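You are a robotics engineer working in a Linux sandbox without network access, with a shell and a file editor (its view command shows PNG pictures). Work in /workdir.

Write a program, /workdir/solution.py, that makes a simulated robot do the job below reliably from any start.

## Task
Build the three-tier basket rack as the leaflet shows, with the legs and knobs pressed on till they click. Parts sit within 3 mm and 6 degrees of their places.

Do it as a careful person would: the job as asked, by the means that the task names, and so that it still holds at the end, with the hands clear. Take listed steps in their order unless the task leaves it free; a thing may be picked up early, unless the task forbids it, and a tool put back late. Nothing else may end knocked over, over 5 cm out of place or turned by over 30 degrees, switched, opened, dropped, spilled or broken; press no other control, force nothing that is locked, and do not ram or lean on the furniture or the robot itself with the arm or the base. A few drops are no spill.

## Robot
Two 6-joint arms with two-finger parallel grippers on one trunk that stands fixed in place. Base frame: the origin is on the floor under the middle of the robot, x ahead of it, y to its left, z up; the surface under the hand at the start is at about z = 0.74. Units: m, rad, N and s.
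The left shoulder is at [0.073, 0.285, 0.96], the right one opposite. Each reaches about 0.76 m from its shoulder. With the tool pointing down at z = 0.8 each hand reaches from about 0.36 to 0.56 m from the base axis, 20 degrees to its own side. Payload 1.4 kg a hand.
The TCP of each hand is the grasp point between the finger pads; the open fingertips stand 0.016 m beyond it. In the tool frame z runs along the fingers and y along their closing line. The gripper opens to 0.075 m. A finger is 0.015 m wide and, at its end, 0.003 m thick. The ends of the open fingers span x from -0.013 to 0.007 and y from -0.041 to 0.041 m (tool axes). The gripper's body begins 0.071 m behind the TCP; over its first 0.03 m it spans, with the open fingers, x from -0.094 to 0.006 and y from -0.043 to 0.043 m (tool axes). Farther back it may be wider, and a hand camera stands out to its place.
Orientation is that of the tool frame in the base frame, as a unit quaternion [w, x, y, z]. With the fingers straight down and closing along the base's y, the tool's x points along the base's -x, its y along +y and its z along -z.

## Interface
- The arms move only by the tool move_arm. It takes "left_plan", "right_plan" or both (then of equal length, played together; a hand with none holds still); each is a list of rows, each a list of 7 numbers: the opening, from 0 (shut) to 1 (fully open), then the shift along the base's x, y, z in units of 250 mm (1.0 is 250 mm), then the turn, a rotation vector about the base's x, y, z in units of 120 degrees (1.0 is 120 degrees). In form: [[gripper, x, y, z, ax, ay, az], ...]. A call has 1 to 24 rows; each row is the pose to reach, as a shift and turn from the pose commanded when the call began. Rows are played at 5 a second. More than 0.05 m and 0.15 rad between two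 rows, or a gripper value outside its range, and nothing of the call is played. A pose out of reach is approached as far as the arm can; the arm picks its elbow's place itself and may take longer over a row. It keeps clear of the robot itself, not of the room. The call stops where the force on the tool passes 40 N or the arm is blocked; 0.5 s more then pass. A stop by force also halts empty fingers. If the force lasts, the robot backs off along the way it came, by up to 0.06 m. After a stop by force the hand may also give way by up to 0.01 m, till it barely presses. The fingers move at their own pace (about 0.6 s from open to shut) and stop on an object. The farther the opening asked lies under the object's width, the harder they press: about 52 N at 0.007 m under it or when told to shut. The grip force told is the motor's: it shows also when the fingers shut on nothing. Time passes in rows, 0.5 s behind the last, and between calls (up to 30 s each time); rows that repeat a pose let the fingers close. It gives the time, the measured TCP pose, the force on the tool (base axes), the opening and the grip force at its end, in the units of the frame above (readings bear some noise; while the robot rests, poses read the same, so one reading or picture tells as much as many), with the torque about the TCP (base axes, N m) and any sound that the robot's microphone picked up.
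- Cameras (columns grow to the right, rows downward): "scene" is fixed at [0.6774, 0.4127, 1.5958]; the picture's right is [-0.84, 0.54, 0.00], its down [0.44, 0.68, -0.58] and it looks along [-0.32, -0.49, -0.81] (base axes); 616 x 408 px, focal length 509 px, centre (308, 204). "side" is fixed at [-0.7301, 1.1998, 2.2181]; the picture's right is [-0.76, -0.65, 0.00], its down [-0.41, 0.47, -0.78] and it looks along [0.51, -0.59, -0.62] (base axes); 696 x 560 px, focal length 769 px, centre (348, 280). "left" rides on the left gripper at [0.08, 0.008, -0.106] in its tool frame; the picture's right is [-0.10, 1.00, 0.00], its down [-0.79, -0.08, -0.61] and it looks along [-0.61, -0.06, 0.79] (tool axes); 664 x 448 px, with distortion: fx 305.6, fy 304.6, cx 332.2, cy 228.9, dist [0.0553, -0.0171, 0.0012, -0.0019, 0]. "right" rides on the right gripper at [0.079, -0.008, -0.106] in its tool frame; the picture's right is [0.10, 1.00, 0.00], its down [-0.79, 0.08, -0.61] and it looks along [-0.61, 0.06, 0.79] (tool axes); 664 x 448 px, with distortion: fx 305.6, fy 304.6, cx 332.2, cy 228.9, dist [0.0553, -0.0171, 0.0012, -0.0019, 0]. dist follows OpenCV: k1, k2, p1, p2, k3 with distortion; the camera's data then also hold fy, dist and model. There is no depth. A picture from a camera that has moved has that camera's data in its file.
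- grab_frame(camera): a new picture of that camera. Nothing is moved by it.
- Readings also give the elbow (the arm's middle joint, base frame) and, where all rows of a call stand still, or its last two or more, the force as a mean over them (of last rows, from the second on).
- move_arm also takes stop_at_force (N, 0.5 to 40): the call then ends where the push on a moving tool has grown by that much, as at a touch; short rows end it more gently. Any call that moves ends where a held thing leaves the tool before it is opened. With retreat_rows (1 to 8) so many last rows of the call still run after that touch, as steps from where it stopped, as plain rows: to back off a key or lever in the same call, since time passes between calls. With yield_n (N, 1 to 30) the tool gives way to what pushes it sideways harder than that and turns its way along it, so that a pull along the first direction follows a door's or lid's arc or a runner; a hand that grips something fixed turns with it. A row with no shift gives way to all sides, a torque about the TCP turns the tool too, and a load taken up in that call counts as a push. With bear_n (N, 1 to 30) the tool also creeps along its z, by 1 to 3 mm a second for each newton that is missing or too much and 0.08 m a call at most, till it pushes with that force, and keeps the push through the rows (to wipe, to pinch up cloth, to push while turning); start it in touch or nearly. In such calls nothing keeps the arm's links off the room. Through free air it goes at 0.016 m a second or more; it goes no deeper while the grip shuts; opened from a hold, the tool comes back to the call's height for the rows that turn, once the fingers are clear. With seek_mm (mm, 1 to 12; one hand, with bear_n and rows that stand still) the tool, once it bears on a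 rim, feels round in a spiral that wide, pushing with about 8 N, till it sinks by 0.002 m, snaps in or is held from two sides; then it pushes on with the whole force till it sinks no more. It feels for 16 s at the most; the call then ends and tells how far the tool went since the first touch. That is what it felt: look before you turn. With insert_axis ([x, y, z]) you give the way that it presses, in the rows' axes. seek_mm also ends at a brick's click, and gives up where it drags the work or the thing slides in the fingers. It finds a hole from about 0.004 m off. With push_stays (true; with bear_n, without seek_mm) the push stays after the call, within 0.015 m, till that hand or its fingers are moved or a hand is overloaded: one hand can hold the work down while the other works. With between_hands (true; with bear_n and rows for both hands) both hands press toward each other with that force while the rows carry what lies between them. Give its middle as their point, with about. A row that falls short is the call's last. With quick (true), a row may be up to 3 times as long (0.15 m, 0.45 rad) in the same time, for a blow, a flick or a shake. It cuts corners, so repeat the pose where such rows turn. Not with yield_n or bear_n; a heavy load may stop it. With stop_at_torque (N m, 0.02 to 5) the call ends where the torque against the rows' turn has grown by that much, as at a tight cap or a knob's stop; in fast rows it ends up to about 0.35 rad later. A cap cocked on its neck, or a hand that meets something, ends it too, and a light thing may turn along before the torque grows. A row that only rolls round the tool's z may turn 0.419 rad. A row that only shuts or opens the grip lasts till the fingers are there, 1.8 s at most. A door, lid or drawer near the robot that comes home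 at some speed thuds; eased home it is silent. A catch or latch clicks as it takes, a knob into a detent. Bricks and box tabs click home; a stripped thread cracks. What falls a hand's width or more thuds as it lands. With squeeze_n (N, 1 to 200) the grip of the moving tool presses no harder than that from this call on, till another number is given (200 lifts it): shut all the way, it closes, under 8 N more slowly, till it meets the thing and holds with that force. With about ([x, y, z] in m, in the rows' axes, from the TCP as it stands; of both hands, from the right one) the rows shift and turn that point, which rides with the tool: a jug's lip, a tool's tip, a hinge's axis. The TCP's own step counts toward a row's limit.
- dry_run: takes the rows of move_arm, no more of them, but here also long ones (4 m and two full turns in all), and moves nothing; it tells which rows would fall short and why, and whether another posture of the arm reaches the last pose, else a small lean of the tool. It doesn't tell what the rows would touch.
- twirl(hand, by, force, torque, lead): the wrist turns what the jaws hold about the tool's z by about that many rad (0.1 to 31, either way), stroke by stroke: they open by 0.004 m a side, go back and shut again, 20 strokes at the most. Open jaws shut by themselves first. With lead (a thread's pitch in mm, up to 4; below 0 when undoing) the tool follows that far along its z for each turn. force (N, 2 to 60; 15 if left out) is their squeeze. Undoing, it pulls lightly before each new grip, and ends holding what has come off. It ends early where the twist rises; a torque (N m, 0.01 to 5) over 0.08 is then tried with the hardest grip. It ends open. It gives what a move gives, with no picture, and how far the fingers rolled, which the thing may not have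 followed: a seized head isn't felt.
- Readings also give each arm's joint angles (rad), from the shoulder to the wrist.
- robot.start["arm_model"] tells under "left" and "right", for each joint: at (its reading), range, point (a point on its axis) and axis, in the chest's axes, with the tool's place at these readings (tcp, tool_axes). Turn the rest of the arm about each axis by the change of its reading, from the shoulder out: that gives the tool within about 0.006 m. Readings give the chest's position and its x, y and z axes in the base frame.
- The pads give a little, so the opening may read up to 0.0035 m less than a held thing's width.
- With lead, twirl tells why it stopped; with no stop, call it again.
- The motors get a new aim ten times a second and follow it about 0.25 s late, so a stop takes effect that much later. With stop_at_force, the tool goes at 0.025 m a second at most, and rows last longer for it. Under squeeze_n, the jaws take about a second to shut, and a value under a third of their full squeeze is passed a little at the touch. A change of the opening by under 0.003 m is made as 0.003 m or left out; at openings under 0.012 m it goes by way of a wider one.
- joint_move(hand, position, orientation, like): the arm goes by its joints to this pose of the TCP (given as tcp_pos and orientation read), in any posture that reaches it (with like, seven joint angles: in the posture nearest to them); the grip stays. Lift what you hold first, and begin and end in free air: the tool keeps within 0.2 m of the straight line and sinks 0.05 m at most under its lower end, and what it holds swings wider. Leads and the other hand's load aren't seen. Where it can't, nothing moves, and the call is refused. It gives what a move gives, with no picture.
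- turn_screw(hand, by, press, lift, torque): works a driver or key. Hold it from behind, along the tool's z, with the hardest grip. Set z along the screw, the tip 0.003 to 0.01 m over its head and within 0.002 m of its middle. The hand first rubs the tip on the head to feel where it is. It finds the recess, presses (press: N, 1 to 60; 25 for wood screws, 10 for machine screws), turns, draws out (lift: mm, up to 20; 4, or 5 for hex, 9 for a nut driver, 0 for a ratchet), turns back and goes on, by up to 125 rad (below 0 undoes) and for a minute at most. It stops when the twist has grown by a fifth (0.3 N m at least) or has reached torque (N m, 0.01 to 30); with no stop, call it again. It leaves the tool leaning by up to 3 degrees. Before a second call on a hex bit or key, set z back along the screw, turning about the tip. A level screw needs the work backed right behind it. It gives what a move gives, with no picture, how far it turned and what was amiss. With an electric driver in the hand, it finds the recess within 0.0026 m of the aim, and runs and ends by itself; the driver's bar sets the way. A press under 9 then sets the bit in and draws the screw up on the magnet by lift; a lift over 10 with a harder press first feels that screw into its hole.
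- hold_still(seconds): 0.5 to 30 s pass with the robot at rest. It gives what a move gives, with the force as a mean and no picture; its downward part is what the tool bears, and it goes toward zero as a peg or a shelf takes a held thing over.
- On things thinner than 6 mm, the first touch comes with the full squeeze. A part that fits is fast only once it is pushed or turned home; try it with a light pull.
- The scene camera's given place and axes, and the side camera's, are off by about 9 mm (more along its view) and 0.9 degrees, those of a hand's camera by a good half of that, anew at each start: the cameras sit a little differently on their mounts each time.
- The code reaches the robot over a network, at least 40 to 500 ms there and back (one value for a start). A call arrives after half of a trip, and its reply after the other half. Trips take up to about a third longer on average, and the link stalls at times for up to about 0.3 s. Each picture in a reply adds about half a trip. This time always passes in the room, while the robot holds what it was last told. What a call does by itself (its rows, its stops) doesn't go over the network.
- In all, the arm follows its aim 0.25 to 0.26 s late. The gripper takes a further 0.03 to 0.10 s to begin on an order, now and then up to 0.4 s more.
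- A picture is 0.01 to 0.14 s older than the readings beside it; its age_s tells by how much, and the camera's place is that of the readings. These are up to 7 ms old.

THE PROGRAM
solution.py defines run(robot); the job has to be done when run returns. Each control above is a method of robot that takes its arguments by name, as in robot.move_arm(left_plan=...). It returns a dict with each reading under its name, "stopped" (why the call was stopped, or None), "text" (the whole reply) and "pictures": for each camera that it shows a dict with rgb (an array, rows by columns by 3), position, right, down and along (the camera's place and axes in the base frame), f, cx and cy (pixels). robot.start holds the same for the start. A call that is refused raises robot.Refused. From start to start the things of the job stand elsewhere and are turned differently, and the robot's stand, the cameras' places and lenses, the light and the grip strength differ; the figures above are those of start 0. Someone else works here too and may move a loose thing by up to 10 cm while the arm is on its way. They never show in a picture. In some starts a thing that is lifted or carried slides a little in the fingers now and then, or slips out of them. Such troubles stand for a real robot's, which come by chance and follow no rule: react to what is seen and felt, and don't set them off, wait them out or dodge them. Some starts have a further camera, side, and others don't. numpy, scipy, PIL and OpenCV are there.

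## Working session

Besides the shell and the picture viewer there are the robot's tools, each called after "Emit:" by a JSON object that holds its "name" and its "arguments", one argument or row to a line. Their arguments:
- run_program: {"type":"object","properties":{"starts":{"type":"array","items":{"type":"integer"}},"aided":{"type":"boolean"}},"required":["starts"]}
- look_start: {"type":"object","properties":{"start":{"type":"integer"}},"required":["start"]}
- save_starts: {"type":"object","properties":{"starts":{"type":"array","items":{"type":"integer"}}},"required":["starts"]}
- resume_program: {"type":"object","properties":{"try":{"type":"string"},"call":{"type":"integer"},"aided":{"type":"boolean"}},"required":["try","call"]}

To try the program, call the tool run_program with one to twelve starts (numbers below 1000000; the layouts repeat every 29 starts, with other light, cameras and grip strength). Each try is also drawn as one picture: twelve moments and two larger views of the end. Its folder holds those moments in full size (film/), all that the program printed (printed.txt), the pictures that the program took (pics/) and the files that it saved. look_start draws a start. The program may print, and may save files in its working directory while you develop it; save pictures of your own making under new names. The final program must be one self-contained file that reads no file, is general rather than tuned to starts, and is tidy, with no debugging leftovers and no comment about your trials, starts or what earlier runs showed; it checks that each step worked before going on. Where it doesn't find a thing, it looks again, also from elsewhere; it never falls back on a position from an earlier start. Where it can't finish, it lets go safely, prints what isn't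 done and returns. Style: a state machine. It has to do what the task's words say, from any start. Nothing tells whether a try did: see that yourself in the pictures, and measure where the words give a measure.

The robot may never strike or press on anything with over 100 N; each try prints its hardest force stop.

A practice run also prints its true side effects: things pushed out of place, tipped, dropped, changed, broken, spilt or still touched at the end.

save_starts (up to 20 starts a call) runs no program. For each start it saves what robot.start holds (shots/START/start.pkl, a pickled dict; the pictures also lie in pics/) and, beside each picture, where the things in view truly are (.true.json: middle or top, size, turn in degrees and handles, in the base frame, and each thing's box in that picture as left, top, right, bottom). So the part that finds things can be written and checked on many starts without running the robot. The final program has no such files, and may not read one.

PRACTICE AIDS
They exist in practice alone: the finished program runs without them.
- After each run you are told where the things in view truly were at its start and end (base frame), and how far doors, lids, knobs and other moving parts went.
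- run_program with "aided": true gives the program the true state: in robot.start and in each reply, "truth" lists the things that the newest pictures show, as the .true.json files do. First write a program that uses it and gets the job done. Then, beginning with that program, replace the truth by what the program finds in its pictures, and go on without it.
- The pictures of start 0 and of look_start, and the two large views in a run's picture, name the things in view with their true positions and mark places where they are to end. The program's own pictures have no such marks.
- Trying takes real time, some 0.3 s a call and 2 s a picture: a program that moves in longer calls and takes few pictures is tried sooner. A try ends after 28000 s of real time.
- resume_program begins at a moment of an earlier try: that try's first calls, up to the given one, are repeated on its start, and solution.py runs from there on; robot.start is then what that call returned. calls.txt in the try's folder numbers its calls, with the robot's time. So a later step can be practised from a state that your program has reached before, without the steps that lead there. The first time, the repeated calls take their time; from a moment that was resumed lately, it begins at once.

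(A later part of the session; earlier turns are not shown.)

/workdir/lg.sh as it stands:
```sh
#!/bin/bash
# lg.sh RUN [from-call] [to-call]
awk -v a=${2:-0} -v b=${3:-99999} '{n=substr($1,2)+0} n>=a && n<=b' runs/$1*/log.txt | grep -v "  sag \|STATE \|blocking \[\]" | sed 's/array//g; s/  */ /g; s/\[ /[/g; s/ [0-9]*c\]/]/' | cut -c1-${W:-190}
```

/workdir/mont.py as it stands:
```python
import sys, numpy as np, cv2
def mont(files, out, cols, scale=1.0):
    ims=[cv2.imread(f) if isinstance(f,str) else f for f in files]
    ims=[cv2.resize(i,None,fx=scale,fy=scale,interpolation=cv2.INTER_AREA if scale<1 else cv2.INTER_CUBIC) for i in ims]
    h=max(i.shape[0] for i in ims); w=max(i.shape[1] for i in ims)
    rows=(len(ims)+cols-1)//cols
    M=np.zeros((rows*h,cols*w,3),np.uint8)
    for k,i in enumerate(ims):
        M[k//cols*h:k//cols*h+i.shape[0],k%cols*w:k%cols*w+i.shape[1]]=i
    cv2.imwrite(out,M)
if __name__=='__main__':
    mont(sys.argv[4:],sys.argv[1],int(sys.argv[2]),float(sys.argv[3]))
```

```bash
cd /workdir; cat src/m_job.py
```

```text
# ---------------------------------------------------------------- choosing what to do

AWKWARD = 4.3
DROPS = np.array([0, 6, 15, 22, 30, 42]) * MM


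def footprint_gap(place, points):
    """How far, seen from above, the nearest of the points lies outside a basket at this pose."""
    outside = np.abs(apply(inv(place), points)[:, :2]) - BASKET.shape.high[:2]
    return np.linalg.norm(np.maximum(outside, 0), axis=1).min()


def floor_points(kind):
    """Points that fill a kind of part as seen from above."""
    spans = zip(kind.shape.low[:2], kind.shape.high[:2])
    xs, ys = (np.linspace(low, high, int((high - low) / 0.02) + 2) for low, high in spans)
    return np.vstack([kind.skin, [(x, y, kind.shape.middle[2]) for x in xs for y in ys]])


def footprint(part):
    return apply(part.world(), floor_points(part.kind))


def site_cost(place):
    """How hard it is for the arms to get at all of a rack that stands here."""
    (x, y), skew = place[:2, 3], wrap(yaw_of(place) - 90 * DEG, math.pi)
    return ((x - 0.435) / 0.04) ** 4 + ((y + 0.02) / 0.07) ** 4 + (skew / (14 * DEG)) ** 2


def cheapest(options):
    return min(filter(None, options), key=lambda option: option.cost, default=None)


def first(options):
    return next(filter(None, options), None)


class Foreman:
    """Chooses the site, the next part and the way to move it."""

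    def __init__(self, world, planner, scout):
        self.world, self.planner, self.scout = world, planner, scout
        self.steps = leaflet()
        self.site = self.steps[0][0]
        self.failures, self.stuck, self.reserved, self.waiting = [], [], [], []
        self.costs = {}
        self.area, self.dragged = None, 0

    def open_seats(self):
        return [seat for step in self.steps for seat in step if not seat.part]

    def step(self):
        """The open seats of the first step that has any, the farthest from the robot first."""
        step = first([seat for seat in step if not seat.part] for step in self.steps) or []
        return sorted(step, key=lambda seat: -seat.world()[0, 3])

    def supply(self):
        """The parts that would do for this step."""
        seat = self.step()[0]
        return [part for part in self.scout.sure(seat.kind, seat.colour) if not part.built]

    def loose_parts(self):
        return [part for part in self.world.parts if not part.built and part.kind is not HOLDER]

    def on_site(self):
        """The parts that keep the first basket off the site: they lie there, or it would shut them off for good."""
        return [part for part in self.loose_parts() if not self.site.part and part.colour != self.site.colour and (
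            footprint_gap(self.site.world(), footprint(part)) < 0.012
            or self.stuck.count(part) < 2 and self.effort(part, [self.site]) > self.effort(part) + 4)]

    def choose_site(self):
        """Where both arms can reach all of the rack, with little in the way."""
        green = self.supply()[0]
        others = [(part, footprint(part)) for part in self.world.parts if part is not green]
        needed = [self.ways(part)[3:4] for part in self.loose_parts() if part in self.stuck]

        def cost(place):
            total = site_cost(place)
            for part, points in others:
                room = footprint_gap(place, points)
                if part.kind is HOLDER:
                    total += max(0.1 - room, 0) * 40 + 100 * (room < 0.03)
                else:
                    clearing = 50 if part in self.stuck else 6 if part.kind is BASKET else 1
                    total += clearing * (room < 0.015) + 0.4 * (room < 0.035)
            total += 20 * sum(way.clearance(BASKET.shape, place) < 4 * MM for ways in needed for way in ways)
            points = apply(place, floor_points(BASKET))
            overhang = max(self.world.near + 0.018 - points[:, 0].min(), 0)
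            return total + 30 * (~self.world.bare(points)).mean() + 2000 * overhang

        options = [flat_pose(x, y, TABLE, yaw * DEG) for x in np.arange(0.39, 0.505, 0.01)
                   for y in np.arange(-0.15, 0.11, 0.015) for yaw in (80, 90, 100)]
        self.site.place = min(options, key=cost)
        if self.area is None:
            kit = np.vstack([footprint(part) for part in self.world.parts + [self.site.ghost]])
            self.area = ConvexHull(kit[:, :2]).equations

    def ranked(self, stances, at):
        """The stances at a part or seat, the best first; those like one that has failed are disliked."""
        for stance in stances:
            stance.at = at
            stance.cost += sum(math.exp(-(size_of(gap(stance.tool, failed.tool)) / 0.03) ** 2)
                               for failed in self.failures if failed.arm is stance.arm)
        return sorted(stances, key=lambda stance: stance.cost)

    def takes(self, part, place=None, skip=()):
        place = part.world() if place is None else place
        return self.ranked([stance for arm in self.world.arms for stance in self.planner.stances(
            arm, part.kind.grasps, place @ part.kind.spins, lift_of(part), [part, *skip])], part)

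    def strokes(self, part, skip):
        strokes = [stroke for arm in self.world.arms for stroke in self.planner.strokes(arm, part, skip)]
        return self.ranked(strokes, part)

    def puts(self, seat, skip, takes=None):
        """The stances at a seat; with takes, only those with their grasps."""
        stances = []
        for arm in self.world.arms:
            grasps = seat.kind.grasps + ([arm.grasp] if arm.held else [])
            if takes is not None:
                grasps = list(dict.fromkeys(take.grasp for take in takes if take.arm is arm))
            grasps = list(filter(seat.admits, grasps))
            if grasps:
                stances += self.planner.stances(arm, grasps, seat.over(0) @ seat.kind.spins, seat.rise, skip,
                                                bool(seat.parent), PRESSES[1] * seat.clicks)
        return self.ranked(stances, seat)

    def ways(self, part, seats=()):
        """The takes of a part, or else the strokes, if no loose part were in the way and these seats were filled."""
        self.world.ghosts, skip = [seat.ghost for seat in seats], self.loose_parts()
        ways = self.takes(part, skip=skip)
        if part.parent is None and (not ways or ways[0].cost > 4):
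            ways = sorted(ways + self.strokes(part, skip), key=lambda way: way.cost)
        self.world.ghosts = []
        return ways

    def effort(self, part, seats=(), shift=np.zeros(3), rank=0):
        """The cost of the best of these ways, or of a lower rank, if the part lay a little aside."""
        place, part.place = part.place, pose(shift) @ part.place
        key = (part, (part.world() // 0.004).tobytes(), (self.site.place // 0.01).tobytes(),
               frozenset(self.open_seats()) - set(seats))
        if key not in self.costs:
            costs = [way.cost + 3 * isinstance(way, Stroke) for way in self.ways(part, seats)]
            self.costs[key] = sorted(costs) + [99] * 4
        part.place = place
        return self.costs[key][rank]

    def efforts(self, part, seats=()):
        """The effort, and for a small part near the rack also what it would be with bad luck."""
        near = part.kind is not BASKET and part.moves < 2 and footprint_gap(self.site.place, part.middle()[None]) < 0.22
        unlucky = [self.effort(part, seats, shift, 3) for shift in ring(0, 0, 0, 0.012, 4) if near]
        return np.array([self.effort(part, seats)] + unlucky)

    def shut_off(self, part, seats):
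        """Whether filling these seats might make a part hard to get."""
        return (self.efforts(part, seats) > np.maximum(self.efforts(part) + 0.8, 2.5)).any()

    def before(self, part):
        """The open seats up to the end of the last step that needs such a part, and the open seats of that step."""
        steps = [[seat for seat in step if not seat.part] for step in self.steps]
        last = max((k for k, step in enumerate(steps) if step and step[0].takes(part)), default=len(steps) - 1)
        return sum(steps[:last + (part.kind is not BASKET)], []), steps[last]

    def urgent(self):
        """The parts that are too far to be gripped or that the rack is about to shut off, the most pressing first."""
        parts = [part for part in self.loose_parts() if part in self.scout.sure(part.kind, part.colour) and (
            (self.efforts(part).max() if self.site.part else self.effort(part)) > 4
            or self.shut_off(part, self.before(part)[0] if part in self.supply() else self.step()))]
        return sorted(parts, key=lambda part: (
            part in self.supply(), not self.shut_off(part, self.step()), self.effort(part)))

    def rescue(self):
        """A plan that moves an urgent part, if possible without harm to the others."""
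        urgent = self.urgent()
        for part in urgent:
            self.waiting = [other for other in urgent if other is not part]
            plan, self.waiting = self.shift(part), []
            if plan:
                return plan
        return None

    def next_seats(self):
        """The far seats of this step, but for those where a part would be in the way."""
        step = self.step()
        return [seat for seat in step if seat.world()[0, 3] > step[0].world()[0, 3] - 0.06 and not self.on_site()
                and all(way.clearance(seat.kind.shape, seat.world()) > 4 * MM for way in self.reserved)
                and not any(self.shut_off(part, [seat]) for part in self.waiting)]

    def bring(self, takes):
        """The best plan that takes a part straight to one of the next seats."""
        takes = [take for take in takes if take.at in self.supply()]
        skip = [take.at for take in takes[:1] if take.at is take.arm.held or not self.site.part]
        return cheapest(self.planner.connect(seat.kind, takes, self.puts(seat, skip), skip)
                        for seat in self.next_seats() if takes)

    def deliver(self, takes):
        """The same; but where that is awkward, a plan that lays the part where it can be taken better."""
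        plan = self.bring(takes)
        part = plan.take.at if plan else first(take.at for take in takes if take.at in self.supply())
        good = plan and (plan.cost < AWKWARD or part.moves > 2)
        if good or not part or part.kind is DIVIDER or not self.next_seats():
            return plan
        takes = [take for take in takes if take.at is part]
        return self.set_aside(part, takes, [], self.next_seats(), plan.cost + 2 if plan else 20, np.inf) or plan

    def spots(self, part, rest, teams):
        """Free places for a part, among the kit and near an arm of each team, with their costs; the best first."""
        centres = np.vstack([RANDOM.uniform([0.26, -0.55], [0.62, 0.5], (1000, 2)),
                             RANDOM.normal(part.middle()[:2], 0.08, (500, 2))])
        places = poses(np.insert(centres, 2, TABLE, 1), turns(RANDOM.uniform(0, 2 * math.pi, len(centres)), 2)) @ rest
        points = floor_points(part.kind) @ np.swapaxes(places[:, :3, :3], 1, 2) + places[:, None, :3, 3]
        points[..., 2] = TABLE + 0.012
        others = cKDTree(np.vstack([footprint(other)[:, :2] for other in self.world.standing() if other is not part]))
        ok = self.world.bare(points).all(1) & (points[..., 0].min(1) > self.world.near + 0.025)
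        ok &= (others.query(places[:, :2, 3])[0] > 0.016) & (reach_to(centres, self.world.arms) < 0.59)
        tried, spots = [stance.place[:3, 3] for stance in self.failures if isinstance(stance.at, Seat)], []
        for place, own in zip(places[ok], points[ok]):
            room, off_site = others.query(own[:, :2])[0].min() - 0.008, footprint_gap(self.site.world(), own)
            failed = any(np.linalg.norm(place[:3, 3] - at) < part.shape.radius for at in tried)
            if room < 0.008 or off_site < 0.03 or failed:
                continue
            room, dirty = min(room, self.world.foreign(own).min() - 0.01), ~self.world.clean(own)
            outside = (own[:, :2] @ self.area[:, :2].T + self.area[:, 2]).max(1)
            if room > 0.008 and outside.max() < 0.1 and not (dirty & (outside > 0)).any():
                reach = max(reach_to(place[:3, 3], arms) for arms in teams if arms)
                crowding = 0.02 / min(room, 0.04) + 0.05 / min(off_site, 0.1) + 10 * dirty.mean() ** 0.5
                straying = 2 * off_site + 25 * max(outside.max(), 0) + ((reach - 0.36) / 0.2) ** 2
                rolling_off = 0.03 * (part.kind.fold > 2) / (own[:, 0].min() - self.world.near)
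                spots.append((crowding + straying + rolling_off, place))
        spots.sort(key=lambda spot: spot[0])
        return (spot for spot in spots if all(way.clearance(part.shape, spot[1]) > 8 * MM for way in self.reserved))

    def set_aside(self, part, takes, filled, seats, least=np.inf, fine=5):
        """A plan, cheaper than least, that lays a part on a free spot. When some seats have been filled, it must be
        possible to take it there; there is a fine unless it can then go straight to one of the other seats."""
        kind, best = part.kind, None
        ghosts = self.world.ghosts = [seat.ghost for seat in filled]
        later = [put for seat in seats for put in self.puts(seat, self.loose_parts() + [part, seat.ghost])]
        self.world.ghosts = []
        rest = min(kind.rests, key=lambda rest: all(
            (rest @ kind.spins @ take.grasp.tool)[:, 2, 2].min() > -0.5 for take in takes))
        for arm in dict.fromkeys(put.arm for put in later):
            for count, (cost, place) in enumerate(self.spots(part, rest, [{take.arm for take in takes}, [arm]])):
                if count > (30 if best else 150) or cost + (3.5 if count < 10 else 5.5) > least:
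                    break
                puts = self.puts(Seat(kind, part.colour, place), [part], takes)
                plan = self.planner.connect(kind, takes, puts, [part], False)
                if plan and cost + plan.cost < least:
                    self.world.ghosts = ghosts
                    again = self.takes(part, place)
                    self.world.ghosts = []
                    if not again:
                        continue
                    then = self.planner.connect(kind, again, later, [part], False)
                    cost += plan.cost + 3 / len(again) + (then.cost if then else again[0].cost + fine)
                    if cost < least:
                        best, least = plan, cost
        log("aside", kind.name, least)
        return best

    def put_down(self, holding, drops=DROPS[:3]):
        """A plan that leaves a held part on the bench anyhow; it falls the last bit if the fingers reach under it."""
        part, kind = holding.at, holding.at.kind
        rests = kind.rests[:1 if kind is BASKET else None] + [kind.resting(holding.place[:3, :3])]
        for rest, drop in itertools.product(rests, drops):
            for _, place in itertools.islice(self.spots(part, rest, [[holding.arm]]), 60):
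                puts = self.puts(Seat(kind, part.colour, place, drop=drop), [part], [holding])
                if puts:
                    return Plan(holding, puts[0])
        return None

    def blockers(self, way):
        return [part for part in self.loose_parts()
                if part is not way.at and way.clearance(part.shape, part.world()) < 4 * MM]

    def move(self, part):
        """A plan that takes a part toward its seat if it is due, or else to a better spot."""
        takes = [take for take in self.takes(part) if take.cost < self.effort(part) + 2]
        plan = self.deliver(takes)
        if takes and not plan and part.kind is not DIVIDER and part.moves < 5:
            plan = self.set_aside(part, takes, *self.before(part))
        return plan

    def rake(self, part, leeway):
        """A plan that rakes a far part nearer, with a stroke not much worse than if no loose part were in the way."""
        if part.parent or self.effort(part, rank=3 * (leeway > 1 and part.kind is not BASKET)) < 2.5:
            return None
        least = min([stroke.cost for stroke in self.strokes(part, self.loose_parts())] + [99])
        return first(Plan(stroke) for stroke in self.strokes(part, [part]) if stroke.cost < least + leeway)

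    def drags(self, part):
        """The drags that take the rack away from a part that it shuts off, if no loose part were in the way."""
        baskets = [basket for basket in self.world.parts if basket.built and basket.kind is BASKET]
        here, middle, needed = self.site.place, part.middle()[None], min(self.effort(part), 50) - 1.5
        if not baskets or needed < 2 or footprint_gap(here, middle) > 0.15 or self.dragged > 3:
            return []
        skip = self.loose_parts()
        takes, drags = self.takes(max(baskets, key=lambda basket: basket.middle()[2]), skip=skip), []
        nearest = max(self.world.near + 0.082, 0.39)
        for x, y in itertools.product(np.linspace(nearest, 0.5, 3), np.linspace(-0.13, 0.11, 5)):
            shift = np.array([x, y, here[2, 3]]) - here[:3, 3]
            self.site.place = pose(shift) @ here
            gain = footprint_gap(self.site.place, middle) - footprint_gap(here, middle)
            if gain > 0.02 and self.effort(part) < needed:
                cost = self.effort(part) + 15 * np.linalg.norm(shift) + site_cost(self.site.place) / 8
                drags += self.planner.drags(takes, shift, cost, skip)[:1]
            self.site.place = here
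        return sorted((drag for drag in drags if part not in self.blockers(drag)), key=lambda drag: drag.cost)

    def clear_way(self, ways, depth):
        """A plan that moves a part that is in one of these ways, or else a drag that is free."""
        best = {}
        for way in ways:
            best.setdefault(tuple(self.blockers(way)), way)
        costs = {key: way.cost + sum(3 if other.kind is BASKET else 1.5 for other in key) for key, way in best.items()}
        for key in sorted(costs, key=costs.get)[:4]:
            if not key and isinstance(best[key], Drag):
                return Plan(best[key])
            if not key and (self.reserved or self.waiting):
                break
            self.reserved.append(best[key])
            plan = first(self.shift(other, depth - 1) for other in key
                         if all(other is not way.at for way in self.reserved))
            self.reserved.pop()
            if plan:
                return plan
        return None

    def shift(self, part, depth=2):
        """A plan that moves a part, or that makes way for that."""
        return (self.move(part) or self.rake(part, 0.8) or depth and self.clear_way(self.ways(part), depth)
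                or self.rake(part, 9) or depth == 2 and self.clear_way(self.drags(part), depth))

    def clear_site(self):
        """A plan that takes a part off the site. Where none of them can be moved, another site is chosen."""
        for _ in range(3):
            parts = sorted(self.on_site(), key=lambda part: (part.kind is not BASKET, self.effort(part)))
            plan = first(self.shift(part) for part in parts)
            if plan or not parts:
                return plan
            self.stuck += parts
            self.choose_site()
        return None

    def plan(self):
        """The next move of a part, or None."""
        supply = sorted(self.supply(), key=self.effort)
        takes = (take for part in supply for take in self.takes(part))
        return (self.rescue() or self.clear_site() or self.deliver(sorted(takes, key=lambda take: take.cost))
                or first(self.shift(part) for part in supply))

    def replan(self, holding, persist):
        """What to do with a part that is in the hand: go on to its seat, or lay it down to take it anew."""
        part, plan = holding.at, self.bring([holding])
        if plan and (part.kind is DIVIDER or persist and part.kind.firm(holding.grasp) and plan.cost < AWKWARD):
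            return plan
        return self.set_aside(part, [holding], *self.before(part)) or self.put_down(holding) or plan


# ---------------------------------------------------------------- the state machine

PATIENCE = 15


class Job:
    """Each state is a method that returns the next state."""

    def __init__(self, robot):
        self.rig = Rig(robot)
        self.world = World(self.rig.arms)
        planner = Planner(self.world)
        self.mover = Mover(self.rig, planner)
        self.scout = Scout(self.rig, self.world, self.mover)
        self.hands = Hands(self.rig, self.world, planner, self.mover, self.scout)
        self.foreman = Foreman(self.world, planner, self.scout)
        self.plan = self.stance = self.trouble = None
        self.mated = False
        self.looks = self.troubles = self.detours = 0

    def run(self, state):
        """Whatever goes wrong in a state, the job recovers from it, or in the end gives up safely."""
        while state:
            checkpoint(self, state)
            try:
                state = state()
            except Exception as trouble:
                if not isinstance(trouble, Trouble): log("PRINT CRASH " + traceback.format_exc())  # DEV
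                print(trouble)
                self.trouble, self.troubles = trouble, self.troubles + 1
                state = self.recover if self.troubles < PATIENCE else self.give_up

    def holder(self):
        return next((arm for arm in self.rig.arms if arm.held), None)

    def survey(self):
        self.scout.survey()
        self.looks = 12
        return self.decide

    def search(self):
        log("missing", [(k.name, c) for k, c in self.scout.missing()])
        self.looks -= 1
        self.scout.search()
        return self.decide

    def decide(self):
        seat, self.stance, self.trouble = first(self.foreman.step()), None, None
        if self.holder():
            self.plan = self.foreman.replan(self.hands.holding(self.holder()), self.troubles % 3 > 0)
            if not self.plan:
                return self.inspect
            describe(self.plan)
            return self.hand_over if self.plan.give else self.put
        if not seat:
            return self.finish
        if self.looks > 0 and self.scout.missing():
            return self.search
        if not self.foreman.supply():
            raise Trouble(f"no {seat.colour} {seat.kind.name} can be found")
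        if seat is self.foreman.site and (self.troubles or not self.detours):
            self.foreman.choose_site()
            log("site", self.foreman.site.place[:2, 3], yaw_of(self.foreman.site.place) / DEG)
        self.plan = self.foreman.plan() if self.detours < 2 * PATIENCE else None
        if not self.plan:
            self.scout.reconsider(self.foreman.supply()[0])
            raise Trouble(f"there is no way to bring a {seat.colour} {seat.kind.name} to its place")
        describe(self.plan)
        return self.take if self.plan.put else self.drag if isinstance(self.plan.take, Drag) else self.rake

    def inspect(self):
        """The held part can't be put anywhere as it seems to lie in the fingers, so look at it from elsewhere."""
        arm = self.holder()
        self.mover.reach(arm, arm.parking)
        self.hands.find_held(self.rig.look(arm), arm)
        self.plan = self.foreman.put_down(self.hands.holding(arm), DROPS)
        if not self.plan:
            raise Trouble(f"there is no place for the {arm.held.kind.name} in the hand")
        describe(self.plan)
        return self.put

    def drag(self):
        self.stance = self.plan.take
        self.foreman.dragged += 1
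        self.hands.drag(self.stance)
        return self.decide

    def rake(self):
        self.stance, self.looks, self.detours = self.plan.take, max(self.looks, 4), self.detours + 1
        self.hands.rake(self.stance)
        self.foreman.failures.append(self.stance)
        return self.decide

    def take(self):
        self.stance, self.looks = self.plan.take, max(self.looks, 2)
        self.hands.take(self.stance)
        return self.hand_over if self.plan.give else self.put

    def hand_over(self):
        self.stance = None
        self.hands.hand_over(self.plan.give, self.plan.receive)
        return self.put

    def put(self):
        self.stance = self.plan.put
        arm, part, seat = self.stance.arm, self.plan.take.at, self.stance.at
        if seat.parent:
            self.hands.mate(self.stance)
            self.stance, self.mated = None, True
            if seat.clicks:
                self.built(seat, part)
            self.hands.let_go(arm)
            return self.check
        self.hands.lay(self.stance)
        self.detours, part.moves = self.detours + 1, part.moves + 1
        if seat is self.foreman.site:
            seat.place = BASKET.level(part.place, seat.place)
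            self.built(seat, part)
        return self.decide

    def check(self):
        """A part that clicked is home; any other must be seen on its seat."""
        arm, part, seat = self.plan.put.arm, self.plan.take.at, self.plan.put.at
        for attempt in range(3 * (not seat.part)):
            if attempt or self.trouble:
                self.scout.face(arm, seat.ghost)
            seated = self.hands.check(arm, part, seat)
            if seated:
                self.built(seat, part)
            if seated is not None:
                break
        self.mated = False
        if not seat.part:
            self.foreman.failures.append(self.plan.put)
            if seated is None:
                self.scout.forget(part)
            raise Trouble(f"the {seat.kind.name} isn't on its seat")
        return self.decide

    def built(self, seat, part):
        seat.part, part.built, part.parent, part.place = part, True, seat, np.eye(4)
        self.troubles = self.detours = 0
        self.foreman.failures = [stance for stance in self.foreman.failures if stance.at in self.foreman.loose_parts()]

    def recover(self):
        trouble, self.looks = self.trouble, max(self.looks, 8)
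        if not self.world.parts:
            return self.survey
        if isinstance(trouble, Slipped):
            self.scout.forget(trouble.thing)
            self.mover.glide(trouble.arm, raised(trouble.arm.node.place, 0.03))
        elif isinstance(trouble, Lost):
            self.mover.glide(trouble.arm, raised(trouble.arm.node.place, 0.03))
            self.mover.park(trouble.arm)
            self.scout.refind(trouble.thing)
        elif self.stance:
            self.foreman.failures.append(self.stance)
            if isinstance(trouble, Stopped) and self.stance.at in self.foreman.loose_parts() and not self.holder():
                self.scout.doubt(self.stance.at)
        return self.check if self.mated else self.decide

    def give_up(self):
        """Lay down what is held, if there is a place for it."""
        try:
            if plan := self.holder() and self.foreman.put_down(self.hands.holding(self.holder()), DROPS):
                self.hands.lay(plan.put)
        except Exception as trouble:
            print(trouble)
        return self.finish

    def finish(self):
        for arm in self.rig.arms:
            try:
                if arm.held:
                    self.world.remove(arm.held)
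                    self.hands.let_go(arm)
                self.mover.park(arm)
            except Exception as trouble:
                print(trouble)
        undone = [f"{seat.colour} {seat.kind.name}" for seat in self.foreman.open_seats()]
        print("Not done: " + ", ".join(undone) if undone else "The rack is built.")


def run(robot):
    job = Job(robot)
    job.run(job.survey)
```

```bash
cd /workdir; W=210 ./lg.sh 037_start226 84 165; ls runs/037_start226/dev | head -100 | tr '\n' ' '
```

```text
[84 211s] focus basket shown 0.63 score 0.93 edges 0.93 [-0.2 0.16 0. 0. -0. -0.14] [0. -0. -4.11 0.05 0.31 0. ]
[84 211s] site [0.46 -0.08] 90.0
[84 211s] PLAN RAKE knob [742. -162.] r c3.9 at[758. -159. 756.] tilt50 roll98 pull60 beyond28
[87 219s] focus knob shown 1.00 score 0.81 edges 0.89 [-1.19 0.9 0. -0. 0. 0.06] [0. -0. -3.36 0.04 -0.12 0. ]
[89 228s] raked [6.51 1.1 11.42 0.39 -2.24 -0.25] [5.9 2.3 -1.1]
[91 230s] missing [('knob', 'black')]
[91 230s] clearing [-0.02 -0.02 19.96]
[96 243s] site [0.46 -0.08] 90.0
[96 243s] PLAN RAKE leg [728. 72.] l c5.3 at[708. 106. 757.] tilt47 roll68 pull60 beyond32
[100 256s] focus leg shown 0.89 score 0.67 edges 0.78 [0.86 1.94 0. -0. -0. 0.23] [0. -0. -1.53 0.03 0.35 -0. ]
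[102 265s] raked [0.49 -0.44 0.84 -0.01 -0.15 0. ] [-11.7 5.2 3.7]
[104 268s] missing [('leg', 'white')]
[108 277s] missing [('leg', 'white')]
[110 282s] site [0.46 -0.08] 90.0
[110 282s] aside basket inf
[110 282s] aside basket inf
[110 282s] aside knob 6.014104530631208
[110 282s] PLAN black knob r c1.1 at[690. -176. 758.] tilt45 -> spot r c1.2 at[378. -285. 758.] tilt45 grasp [-9. 0. 18.] [0.71 0. -0.71]
[114 296s] focus knob shown 1.00 score 0.98 edges 0.97 [-1.08 4.11 0. -0. -0. 0.01] [0. -0. -4.25 -0.09 0.07 -0. ]
[114 296s] restance [-1.08 4.11 0. 0. 0. 0. ]
[115 301s] at grasp [-0.42 -0.61 0.6 0.06 -0.13 0.38]
[116 302s] closed 20.400000000000002 21.6
[119 309s] held knob shown 0.58 score 0.97 edges 0.96 [-1.66 0.01 2.21 0.01 -0.09 -0.01]
[121 313s] laid [2.02 -0.41 1.11 0.15 -0.43 0. ]
[124 316s] focus knob shown 1.00 score 0.99 edges 0.98 [-2.11 1.38 0. 0. -0. 0.01] [0. -0. -2.06 -0.02 0.05 0. ]
[124 316s] site [0.46 -0.08] 90.0
[124 316s] aside basket inf
[124 316s] aside leg 9.99149852196863
[124 316s] PLAN white leg l c1.5 at[595. 72. 760.] tilt13 -> spot l c1.0 at[534. 119. 760.] tilt9 grasp [-11. 0. 49.] [0.99 0. -0.16]
[129 332s] focus leg shown 1.00 score 0.94 edges 0.93 [0.05 -0.02 0. -0. 0. -0.22] [-0. 0. -1.21 0.13 -0.1 -0. ]
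[129 332s] restance [-0.1 0.1 0. 0. -0. -0.22]
[130 336s] at grasp [0.05 -0.09 1.84 -0.01 -0.23 -0.19]
[131 338s] closed 18.599999999999998 20.0
[135 349s] held leg shown 0.81 score 0.81 edges 0.80 [2.2 0.13 -3.16 -0.09 -5.07 0.09]
[137 353s] laid [2.36 -2.37 8.12 -0.19 0.06 -0.02]
[138 356s] PRINT something lies under the leg
[138 356s] aside leg 10.498332157329768
[138 356s] PLAN white leg l c0.0 at[536. 120. 774.] tilt14 -> spot l c0.7 at[546. 92. 758.] tilt14 grasp [-9. -1. 51.] [0.97 -0. -0.25]
[142 368s] held leg shown 0.82 score 0.93 edges 0.89 [-0.47 0.02 2.43 -0.04 4.9 0.2 ]
[144 372s] laid [3.43 -3.1 5.07 0.21 -0.19 -0.01]
[147 375s] focus leg shown 1.00 score 0.95 edges 0.99 [-0.45 -0.35 0. -0. 0. -0.38] [-0. 0. -0.53 0.33 -0.2 -0. ]
[147 375s] site [0.46 -0.08] 90.0
[147 375s] PLAN RAKE leg [726. 10.] l c6.9 at[701. 43. 765.] tilt53 roll-33 pull16 beyond32
[151 388s] focus leg shown 1.00 score 0.59 edges 0.77 [5.94 1.23 0. -0. -0. -0.53] [0. 0. -1.96 0.07 0.14 0. ]
[153 396s] raked [3.17 -5.99 12.28 -1.19 -1.73 -0.75] [2.6 -2. -0.5]
[155 399s] missing [('leg', 'white')]
[155 399s] clearing [0.01 -0.02 20.04]
[159 407s] missing [('leg', 'white')]
[162 416s] site [0.46 -0.08] 90.0
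[162 416s] aside basket inf
[162 416s] PLAN RAKE leg [727. 15.] l c6.4 at[698. 0. 756.] tilt47 roll-99 pull35 beyond28
replies.pk s0000_survey.pk s0024_decide.pk s0024_take.pk s0030_put.pk s0037_decide.pk s0037_take.pk s0044_put.pk s0052_decide.pk s0052_recover.pk s0052_search.pk s0056_decide.pk s0056_rake.pk s0065_decide.pk s0065_search.pk s0069_decide.pk s0069_take.pk s0077_put.pk s0084_decide.pk s0084_rake.pk s0091_decide.pk s0091_search.pk s0096_decide.pk s0096_rake.pk s0104_decide.pk s0104_search.pk s0108_decide.pk s0108_search.pk s0110_decide.pk s0110_take.pk s0117_put.pk s0124_decide.pk s0124_take.pk s0132_put.pk s0138_decide.pk s0138_put.pk s0138_recover.pk s0147_decide.pk s0147_rake.pk s0155_decide.pk s0155_search.pk s0159_decide.pk s0159_search.pk s0162_decide.pk s0162_rake.pk s0170_decide.pk s0170_search.pk s0175_decide.pk s0175_search.pk s0179_decide.pk s0179_rake.pk s0188_decide.pk s0188_search.pk s0192_decide.pk s0192_search.pk s0195_decide.pk s0195_rake.pk s0204_decide.pk s0204_search.pk s0208_decide.pk s0208_search.pk s0210_decide.pk s0210_rake.pk s0217_decide.pk s0217_search.pk s0221_decide.pk s0221_search.pk s0224_decide.pk s0224_rake.pk s0233_decide.pk s0233_search.pk s0237_decide.pk s0237_search.pk s0239_decide.pk s0239_take.pk s0247_put.pk s0254_decide.pk s0254_take.pk s0262_put.pk s0271_decide.pk s0271_take.pk s0278_put.pk s0284_decide.pk s0284_put.pk s0284_recover.pk s0289_decide.pk s0289_put.pk s0289_recover.pk s0294_decide.pk s0294_hand_over.pk s0294_recover.pk s0304_put.pk s0312_decide.pk s0312_rake.pk s0320_decide.pk s0320_rake.pk s0330_decide.pk s0330_search.pk s0334_decide.pk s0334_search.pk 
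```

```bash
cd /workdir; cat tmp/v.py; cat dv.py; cat src/z_dev.py | head -120
```

```text
import sys
exec(open('dv.py').read())
ims=[]; which=None
for c in sys.argv[1:]:
    if 'start' in c: which=c; continue
    f=sorted(glob.glob(f'runs/{which}/dev/v{int(c):04d}_*.jpg'))
    if f: im=cv2.resize(cv2.imread(f[-1]),(664,448),interpolation=cv2.INTER_AREA)
    else: im=cv2.resize(pic(which,int(c)),(664,448))
    cv2.putText(im,which[-3:]+' '+str(c),(5,20),0,.7,(0,0,255),2); ims.append(im)
sheet(ims,3 if len(ims)!=4 else 2)
import pickle,glob,time,os,sys
for f in sorted(glob.glob('/workdir/src/[a-w]_*.py'))+['/workdir/src/z_dev.py']: exec(compile(open(f).read(),f,'exec'))
sys.path.insert(0,'/workdir')
from mont import mont
def rundir(r): return sorted(glob.glob(f'/workdir/runs/{r}*'),key=len)[0]
def replies(r):
    out={}
    with open(rundir(r)+'/dev/replies.pk','rb') as f:
        while True:
            try: n,name,kw,rep=pickle.load(f)
            except EOFError: return out
            out[n]=(name,kw,rep)
class Replay:
    def __init__(s,r):
        s.rep=replies(r); s.start=pickle.load(open(rundir(r)+'/dev/start.pk','rb')); s.Refused=Exception
    def __getattr__(s,name):
        def call(**kw):
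            if DEV['calls'] not in s.rep: raise SystemExit('replay over')
            n,k,rep=s.rep[DEV['calls']]
            if n!=name or (name=='grab_frame' and k!=kw): raise SystemExit(f'replay diverged at {DEV["calls"]}: {n} vs {name}')
            return dict(rep,pictures={c:dict(p,rgb=cv2.imdecode(p['rgb'],1)) for c,p in rep['pictures'].items()})
        return call
def load(r,call,name='*'):
    os.makedirs('/workdir/tmp/d',exist_ok=True)
    f=sorted(glob.glob(rundir(r)+f'/dev/s{call:04d}_{name}.pk'),key=os.path.getmtime)[0]
    return restore(f,Recorder(Replay(r)))
def scatter(pts,xr,yr,title='',size=(330,230)):
    im=np.full((size[1],size[0],3),255,np.uint8); P=lambda x,y:(int((x-xr[0])/(xr[1]-xr[0])*size[0]),int((yr[1]-y)/(yr[1]-yr[0])*size[1]))
    for y in np.linspace(*yr,7)[1:-1]: cv2.line(im,P(xr[0],y),P(xr[1],y),(225,225,225),1); cv2.putText(im,f'{y:.3g}',P(xr[0],y),0,.35,(0,0,0),1)
    for x in np.linspace(*xr,5)[1:-1]: cv2.putText(im,f'{x:.2g}',(P(x,0)[0],size[1]-3),0,.35,(0,0,0),1)
    C=dict(r=(0,0,255),b=(255,0,0),g=(0,160,0),y=(0,200,220),k=(0,0,0))
    for x,y,c,m in pts: cv2.drawMarker(im,P(x,y),C[c],cv2.MARKER_DIAMOND if m else cv2.MARKER_TILTED_CROSS,6,1)
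    cv2.putText(im,title,(40,12),0,.4,(0,0,0),1); cv2.rectangle(im,(0,0),(size[0]-1,size[1]-1),(0,0,0),1); return im
def pic(r,call,R={}):
    if r not in R: R.clear(); R[r]=replies(r)
    return cv2.imdecode(list(R[r][call][2]['pictures'].values())[0]['rgb'],1)[...,::-1].copy()
def topmap(job,extra=(),k=5):
    W=job.world; h=np.logical_and.accumulate(W.unknown,2).sum(2)
    im=np.full(h.shape+(3,),255,np.uint8); im[W.cleanness<=0]=(200,230,255); im[h>0]=np.stack([200-h*9]*3,-1)[h>0]
    im=cv2.resize(im[::-1,::-1],None,fx=k,fy=k,interpolation=cv2.INTER_NEAREST)
    P=lambda p:np.stack([(BENCH_HIGH[1]-p[...,1])/CELL*k+k/2,(BENCH_HIGH[0]-p[...,0])/CELL*k+k/2],-1).astype(np.int32)
    C=dict(green=(0,160,0),yellow=(0,200,230),red=(0,0,220),blue=(255,0,0),white=(255,0,255),black=(0,0,0),wood=(40,90,150))
    for b in W.bodies(): cv2.polylines(im,[cv2.convexHull(P(apply(b.world(),b.shape.corners)))],True,C[b.colour],1)
    cv2.polylines(im,[cv2.convexHull(P(apply(job.foreman.site.world(),BASKET.shape.corners)))],True,(255,255,0),1)
    for a in W.arms: cv2.circle(im,tuple(int(v) for v in P(a.foot)),int(.6/CELL*k),(200,200,0),1)
    cv2.line(im,tuple(int(v) for v in P(np.array([W.near,1]))),tuple(int(v) for v in P(np.array([W.near,-1]))),(0,128,0),1)
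    for p in extra: cv2.circle(im,tuple(int(v) for v in P(np.asarray(p))),2,(0,0,255),-1)
    return im
import re
def events(pat,runs):
    out=[]
    for d in sorted(glob.glob(f'/workdir/runs/{runs}')):
        for l in open(d+'/log.txt'):
            if re.search(pat,l): out.append((os.path.basename(d),int(l[1:].split()[0]),l.strip()))
    return out
_RC={}
class CachedReplay(Replay):
    def __init__(s,r):
        if r not in _RC: _RC.clear(); _RC[r]=Replay(r)
        s.__dict__.update(_RC[r].__dict__)
def rerun(r,call,quiet=True):
    """run again the state that was active at this call; returns job, last view, exception"""
    fs=[f for f in sorted(glob.glob(rundir(r)+'/dev/s[0-9]*.pk'),key=lambda f:(os.path.basename(f)[:5],os.path.getmtime(f))) if int(os.path.basename(f)[1:5])<call]
    job,state=restore(fs[-1],Recorder(CachedReplay(r))); views=[]; look=job.rig.look
    def spy(arm):
        v=look(arm); v.fixed=v.world(); views.append(v); return v
    job.rig.look=spy; import io; DEV['log']=io.StringIO() if quiet else None; err=None
    try: state()
    except (Trouble,SystemExit) as e: err=e
    job.text=DEV['log'].getvalue() if quiet else ''; DEV['log']=None
    return job,views,err
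def crop(v,bodies,centre,others=(),half=60,size=200,text=''):
    u=v.project(apply(inv(v.world()),centre)); s=size/2/half
    M=np.array([[s,0,size/2-s*u[0]],[0,s,size/2-s*u[1]]]); im=cv2.warpAffine(v.rgb[...,::-1].astype(np.uint8),M,(size,size),flags=cv2.INTER_CUBIC)
    for b in bodies:
        for p in v.outline(b,list(others))[1][::2]: cv2.circle(im,tuple(int(x*16) for x in M@[*p,1]),9,(255,0,255),-1,cv2.LINE_AA,4)
    cv2.putText(im,text,(2,11),0,.38,(0,0,255),1,cv2.LINE_AA); return im
def sheet(ims,cols=6,path='/workdir/tmp/a.png'):
    ims=list(ims)+[np.zeros_like(ims[0])]*(-len(ims)%cols)
    cv2.imwrite(path,np.vstack([np.hstack(ims[k:k+cols]) for k in range(0,len(ims),cols)]))


# ---------------------------------------------------------------- DEV
import pickle, gzip, os, time, sys, traceback, glob
np.set_printoptions(precision=2, suppress=True, linewidth=170)
S6 = np.array([1e3] * 3 + [57.3] * 3)
DEV = dict(calls=0, t0=time.time(), log=None, replies=[], simt=0.0, shown=0)


def log(*a):
    line = f"[{DEV['calls']} {DEV['simt']:.0f}s {time.process_time():.0f}c] " + " ".join(str(x) for x in a)
    if DEV["log"]:
        DEV["log"].write(line + "\n"); DEV["log"].flush()
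    else:
        print(line)


def describe(plan):
    def one(s):
        return f"{s.arm.side[0]} c{s.cost:.1f} at{s.tool[:3,3]*1e3//1} tilt{angle_between(-EZ,s.tool[:3,2])/DEG:.0f}"
    g = plan.take.grasp
    if isinstance(plan.take, Drag):
        return log("PLAN DRAG", plan.take.at.colour, one(plan.take), plan.take.shift * 1e3 // 1)
    if not plan.put:
        t = plan.take
        return log("PLAN RAKE", t.at.kind.name, t.at.middle()[:2] * 1e3 // 1, one(t), f"roll{t.q[5]/DEG:.0f} pull{np.linalg.norm(t.tools[2]-t.tools[1])*1e3:.0f} beyond{np.linalg.norm((apply(t.tool,EZ*.014)-t.at.middle())[:2])*1e3:.0f}")
    log("PLAN", plan.take.at.colour, plan.take.at.kind.name, one(plan.take), "->", "pass " + one(plan.give) + " " + one(plan.receive) + " ->" if plan.give else "",
        "SEAT" if plan.put.at.parent else "spot", one(plan.put), "grasp", g.tool[:3, 3] * 1e3 // 1, g.tool[:3, 2])


def drawn(v, bodies, s=1.5, others=()):
    im = cv2.resize(v.rgb[..., ::-1].astype(np.uint8), None, fx=s, fy=s, interpolation=cv2.INTER_CUBIC)
    for b in bodies:
        P, u, n, o = v.outline(b, list(bodies) + list(others))
        for p, k in zip(u, o):
            cv2.circle(im, (int(((p[0] + .5) * s - .5) * 16), int(((p[1] + .5) * s - .5) * 16)), 11, (255, 0, 255) if k else (255, 255, 0), -1, cv2.LINE_AA, 4)
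    return im


def show(view, bodies, others=()):
    if DEV.get("dir"):
        DEV["shown"] += 1
        cv2.imwrite(f"{DEV['dir']}/v{DEV['calls']:04d}_{DEV['shown']}.jpg", drawn(view, bodies, 1.5, others))


def constants():
    out = {"TRUNK": TRUNK, "PALM": PALM}
    for k in (BASKET, DIVIDER, LEG, KNOB, CUP, HOLDER):
        out["K" + k.name] = k; out["S" + k.name] = k.shape
    return out


class Saver(pickle.Pickler):
    def persistent_id(self, obj):
        if isinstance(obj, Recorder): return "robot"
        if isinstance(obj, type) and obj.__module__ == Node.__module__: return "T" + obj.__name__
        if isinstance(obj, Grasp):
            for k in (BASKET, DIVIDER, LEG, KNOB, CUP):
                if any(obj is g for g in k.grasps): return ("G", k.name, obj.tool.tobytes(), obj.width)
        if isinstance(obj, (Kind, Shape)):
            return next(n for n, c in constants().items() if c is obj)
        return None


class Loader(pickle.Unpickler):
    def persistent_load(self, pid):
        if pid == "robot": return self.robot
        if isinstance(pid, tuple):
            tool = np.frombuffer(pid[2]).reshape(4, 4).copy()
            return next((g for g in constants()["K" + pid[1]].grasps if np.allclose(g.tool, tool, atol=1e-6)), Grasp(tool, pid[3], 0))
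        if pid[0] == "T" and pid != "TRUNK": return globals()[pid[1:]]
        return constants()[pid]


def checkpoint(job, state):
    log("STATE", state.__name__)
    if DEV.get("dir"):
        field, job.world.field = job.world.field, None
        pairs, job.mover.planner.pairs = job.mover.planner.pairs, {}
        with gzip.open(f"{DEV['dir']}/s{DEV['calls']:04d}_{state.__name__}.pk", "wb", 1) as f:
            Saver(f).dump((job, state.__name__, RANDOM.bit_generator.state, DEV["calls"]))
        job.world.field, job.mover.planner.pairs = field, pairs


def restore(path, robot):
    loader = Loader(gzip.open(path)); loader.robot = robot
    job, name, RANDOM.bit_generator.state, DEV["calls"] = loader.load()
    for k, v in dict(dragged=0, stuck=[], reserved=[], costs={}, waiting=[]).items(): job.foreman.__dict__.setdefault(k, v)
    for p in job.world.bodies(): p.__dict__.setdefault('moves', 0)
    for s in sum(job.foreman.steps, []): s.__dict__.setdefault('drop', 0.0); s.__dict__.setdefault('guide', None if s.kind is BASKET else s.parent)
    return job, getattr(job, name)


class Recorder:
    def __init__(self, robot):
        self.robot, self.start = robot, robot.start
        self.Refused = getattr(robot, "Refused", Exception)

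    def __getattr__(self, name):
        def call(**kw):
            DEV["calls"] += 1
            reply = getattr(self.robot, name)(**kw)
            DEV["simt"] = reply.get("time", DEV["simt"])
            if DEV.get("dir"):
                with open(f"{DEV['dir']}/replies.pk", "ab") as f:
                    light = dict(reply, pictures={c: dict(p, rgb=cv2.imencode(".png", p["rgb"], [cv2.IMWRITE_PNG_COMPRESSION, 1])[1]) for c, p in (reply.get("pictures") or {}).items()})
                    pickle.dump((DEV["calls"], name, kw, light), f)
            if name != "grab_frame":
                odd = [l for l in reply["text"].split("\n") if l.strip() and not l.startswith(("left_", "right_", "time", "chest", "left joints", "right joints", "stops so far"))]
                if odd: log("  TEXT", " | ".join(odd)[:400])
            return reply
        return call


FORCE_DRAGS = False


def force_drags(stages):
    plain, stages = Foreman.plan, list(stages)
```

```bash
cd /workdir; python3 tmp/v.py 037_start226 100 103 108 151 154 166; cat src/z_dev.py | sed -n 120,215p
```

```text
    def plan(self):
        k = next(k for k, step in enumerate(self.steps) if any(not seat.part for seat in step))
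        if k in stages:
            stages.remove(k)
            top = max((b for b in self.world.parts if b.built and b.kind is BASKET), key=lambda b: b.middle()[2])
            takes, here = self.takes(top), self.site.place
            for _ in range(40):
                shift = np.array([RANDOM.uniform(max(self.world.near + 0.082, 0.41), 0.47), RANDOM.uniform(-0.09, 0.05), here[2, 3]]) - here[:3, 3]
                drags = self.planner.drags(takes, shift, 0, []) if np.linalg.norm(shift) > 0.03 else []
                if drags:
                    self.dragged = 0
                    return Plan(drags[0])
            log("no forced drag", k, len(takes))
        return plain(self)
    Foreman.plan = plan


FORCE_DIVIDER = False


def force_divider(mode):
    plain, left = Foreman.bring, [2]

    def bring(self, takes):
        seat = self.step()[0]
        if seat.kind is DIVIDER and seat.parent.colour == "red" and left[0] and takes and not takes[0].arm.held:
            left[0] -= 1
            takes = [take for take in takes if take.at in self.supply()]
            if mode == 1:
                plan = self.planner.connect(DIVIDER, [t for t in takes if abs(t.grasp.tool[0, 3]) > 0.028], self.puts(seat, []), [], False)
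            else:
                plan = self.planner.connect(DIVIDER, takes, [p for p in self.puts(seat, []) if p.arm is not takes[0].arm], [])
            log("forced divider", mode, bool(plan))
            if plan:
                return plan
        return plain(self, takes)
    Foreman.bring = bring


FORCE_FALSE = True


def force_false_fits(seed):
    rng = np.random.default_rng(seed)
    plain_slide, plain_replan, armed, count = Hands.slide_on, Foreman.replan, [], {}
    picks = {(LEG, int(rng.integers(1, 9))), [(KNOB, 2), (CUP, 1), (BASKET, 1), (LEG, 9)][seed % 4]}

    def slide_on(self, arm, seat):
        count[seat.kind] = count.get(seat.kind, 0) + 1
        if (seat.kind, count[seat.kind]) in picks:
            self.sight(arm, seat.guide)
            size = 0.6 if seat.kind in (KNOB, BASKET) else 1
            way = np.array([rng.uniform(14, 21), 0, rng.uniform(-14, 4), 0, rng.uniform(-10, 10), 0]) * size / S6
            arm.pinch.place = nudge(arm.pinch.place, way)
            log("FALSE FIT", seat.kind.name, way * S6)
            armed.append(1)
            raise Trouble("test of a false fit")
        return plain_slide(self, arm, seat)

    def replan(self, holding, persist):
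        return None if armed and armed.pop() else plain_replan(self, holding, persist)
    Hands.slide_on, Foreman.replan = slide_on, replan


def run(robot):
    if FORCE_FALSE:
        force_false_fits(int(abs(robot.start["right_tcp_pos"][0]) * 1e4))
    if FORCE_DIVIDER and int(abs(robot.start["right_tcp_pos"][0]) * 1e4) % 3:
        force_divider(int(abs(robot.start["right_tcp_pos"][0]) * 1e4) % 3)
    if FORCE_DRAGS and int(abs(robot.start["right_tcp_pos"][0]) * 1e4) % 2:
        force_drags(np.random.default_rng(int(abs(robot.start["right_tcp_pos"][1]) * 1e4)).choice(np.arange(1, 10), 4, False))
    os.makedirs("dev", exist_ok=True)
    DEV["dir"] = "dev"; DEV["log"] = open("log.txt", "w")
    rec = Recorder(robot)
    pickle.dump(robot.start, open("dev/start.pk", "wb"))
    global print
    say = print
    print = lambda *a: (log("PRINT", *a), say(*a))
    try:
        if RESUME:
            job, state = restore(RESUME, rec)
            state = getattr(job, RESUME_STATE) if RESUME_STATE else state
        else:
            job = Job(rec); state = job.survey
        job.run(state)
    except SystemExit:
        pass
    except Exception:
        log(traceback.format_exc()); say(traceback.format_exc()[-600:])
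    say("calls", DEV["calls"], "sim", DEV["simt"], "cpu", round(time.process_time()), "real", round(time.time() - DEV["t0"]))Traceback (most recent call last):
  File "/workdir/tmp/v.py", line 8, in <module>
    else: im=cv2.resize(pic(which,int(c)),(664,448))
                        ~~~^^^^^^^^^^^^^^
  File "<string>", line 36, in pic
IndexError: list index out of range
```

View /workdir/tmp/a.png

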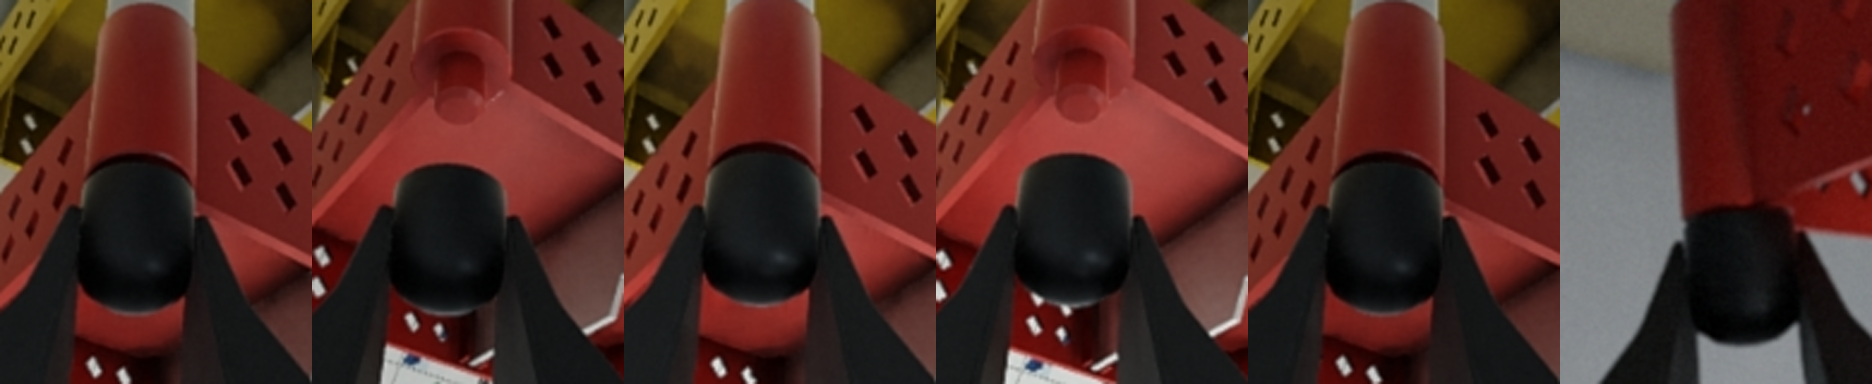

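```bash
cd /workdir; ls runs/037_start226/dev | grep jpg | tr '\n' ' ' | cut -c1-900; echo; sed -n 95,112p runs/037_start226/calls.txt | cut -c1-120; python3 tmp/v.py 037_start226 100 104 151 155 166 170
```

```text
v0027_1.jpg v0037_2.jpg v0041_3.jpg v0052_4.jpg v0061_5.jpg v0073_6.jpg v0084_7.jpg v0087_8.jpg v0100_9.jpg v0114_10.jpg v0124_11.jpg v0129_12.jpg v0147_13.jpg v0151_14.jpg v0166_15.jpg v0184_16.jpg v0200_17.jpg v0213_18.jpg v0229_19.jpg v0243_20.jpg v0254_21.jpg v0259_22.jpg v0271_23.jpg v0274_24.jpg v0297_25.jpg v0299_26.jpg v0312_27.jpg v0316_28.jpg v0326_29.jpg v0340_30.jpg v0355_31.jpg v0366_32.jpg v0378_33.jpg v0395_34.jpg v0401_35.jpg v0404_36.jpg v0405_37.jpg v0407_38.jpg v0409_39.jpg v0411_40.jpg v0418_41.jpg v0421_42.jpg v0424_43.jpg v0430_44.jpg v0431_45.jpg v0438_46.jpg v0440_47.jpg v0442_48.jpg v0449_49.jpg v0450_50.jpg v0462_51.jpg v0465_52.jpg v0471_53.jpg v0475_54.jpg v0483_55.jpg v0485_56.jpg v0488_57.jpg v0494_58.jpg v0500_59.jpg v0502_60.jpg v0509_61.jpg v0510_62.jpg v0512_63.jpg v0519_64.jpg v0521_65.jpg v0526_66.jpg v0528_67.jpg v0535_68.jpg v0537_69.jpg v0539_70.jpg

95 242.8 s move_arm
96 243.0 s grab_frame
97 249.1 s move_arm
98 250.8 s move_arm
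99 256.4 s move_arm
100 256.6 s grab_frame
101 259.5 s move_arm
102 265.1 s move_arm
103 268.0 s move_arm
104 268.2 s grab_frame
105 270.4 s move_arm
106 274.3 s move_arm
107 277.1 s move_arm
108 277.3 s grab_frame
109 281.5 s move_arm
110 281.7 s grab_frame
111 290.0 s move_arm
112 291.3 s move_arm
```

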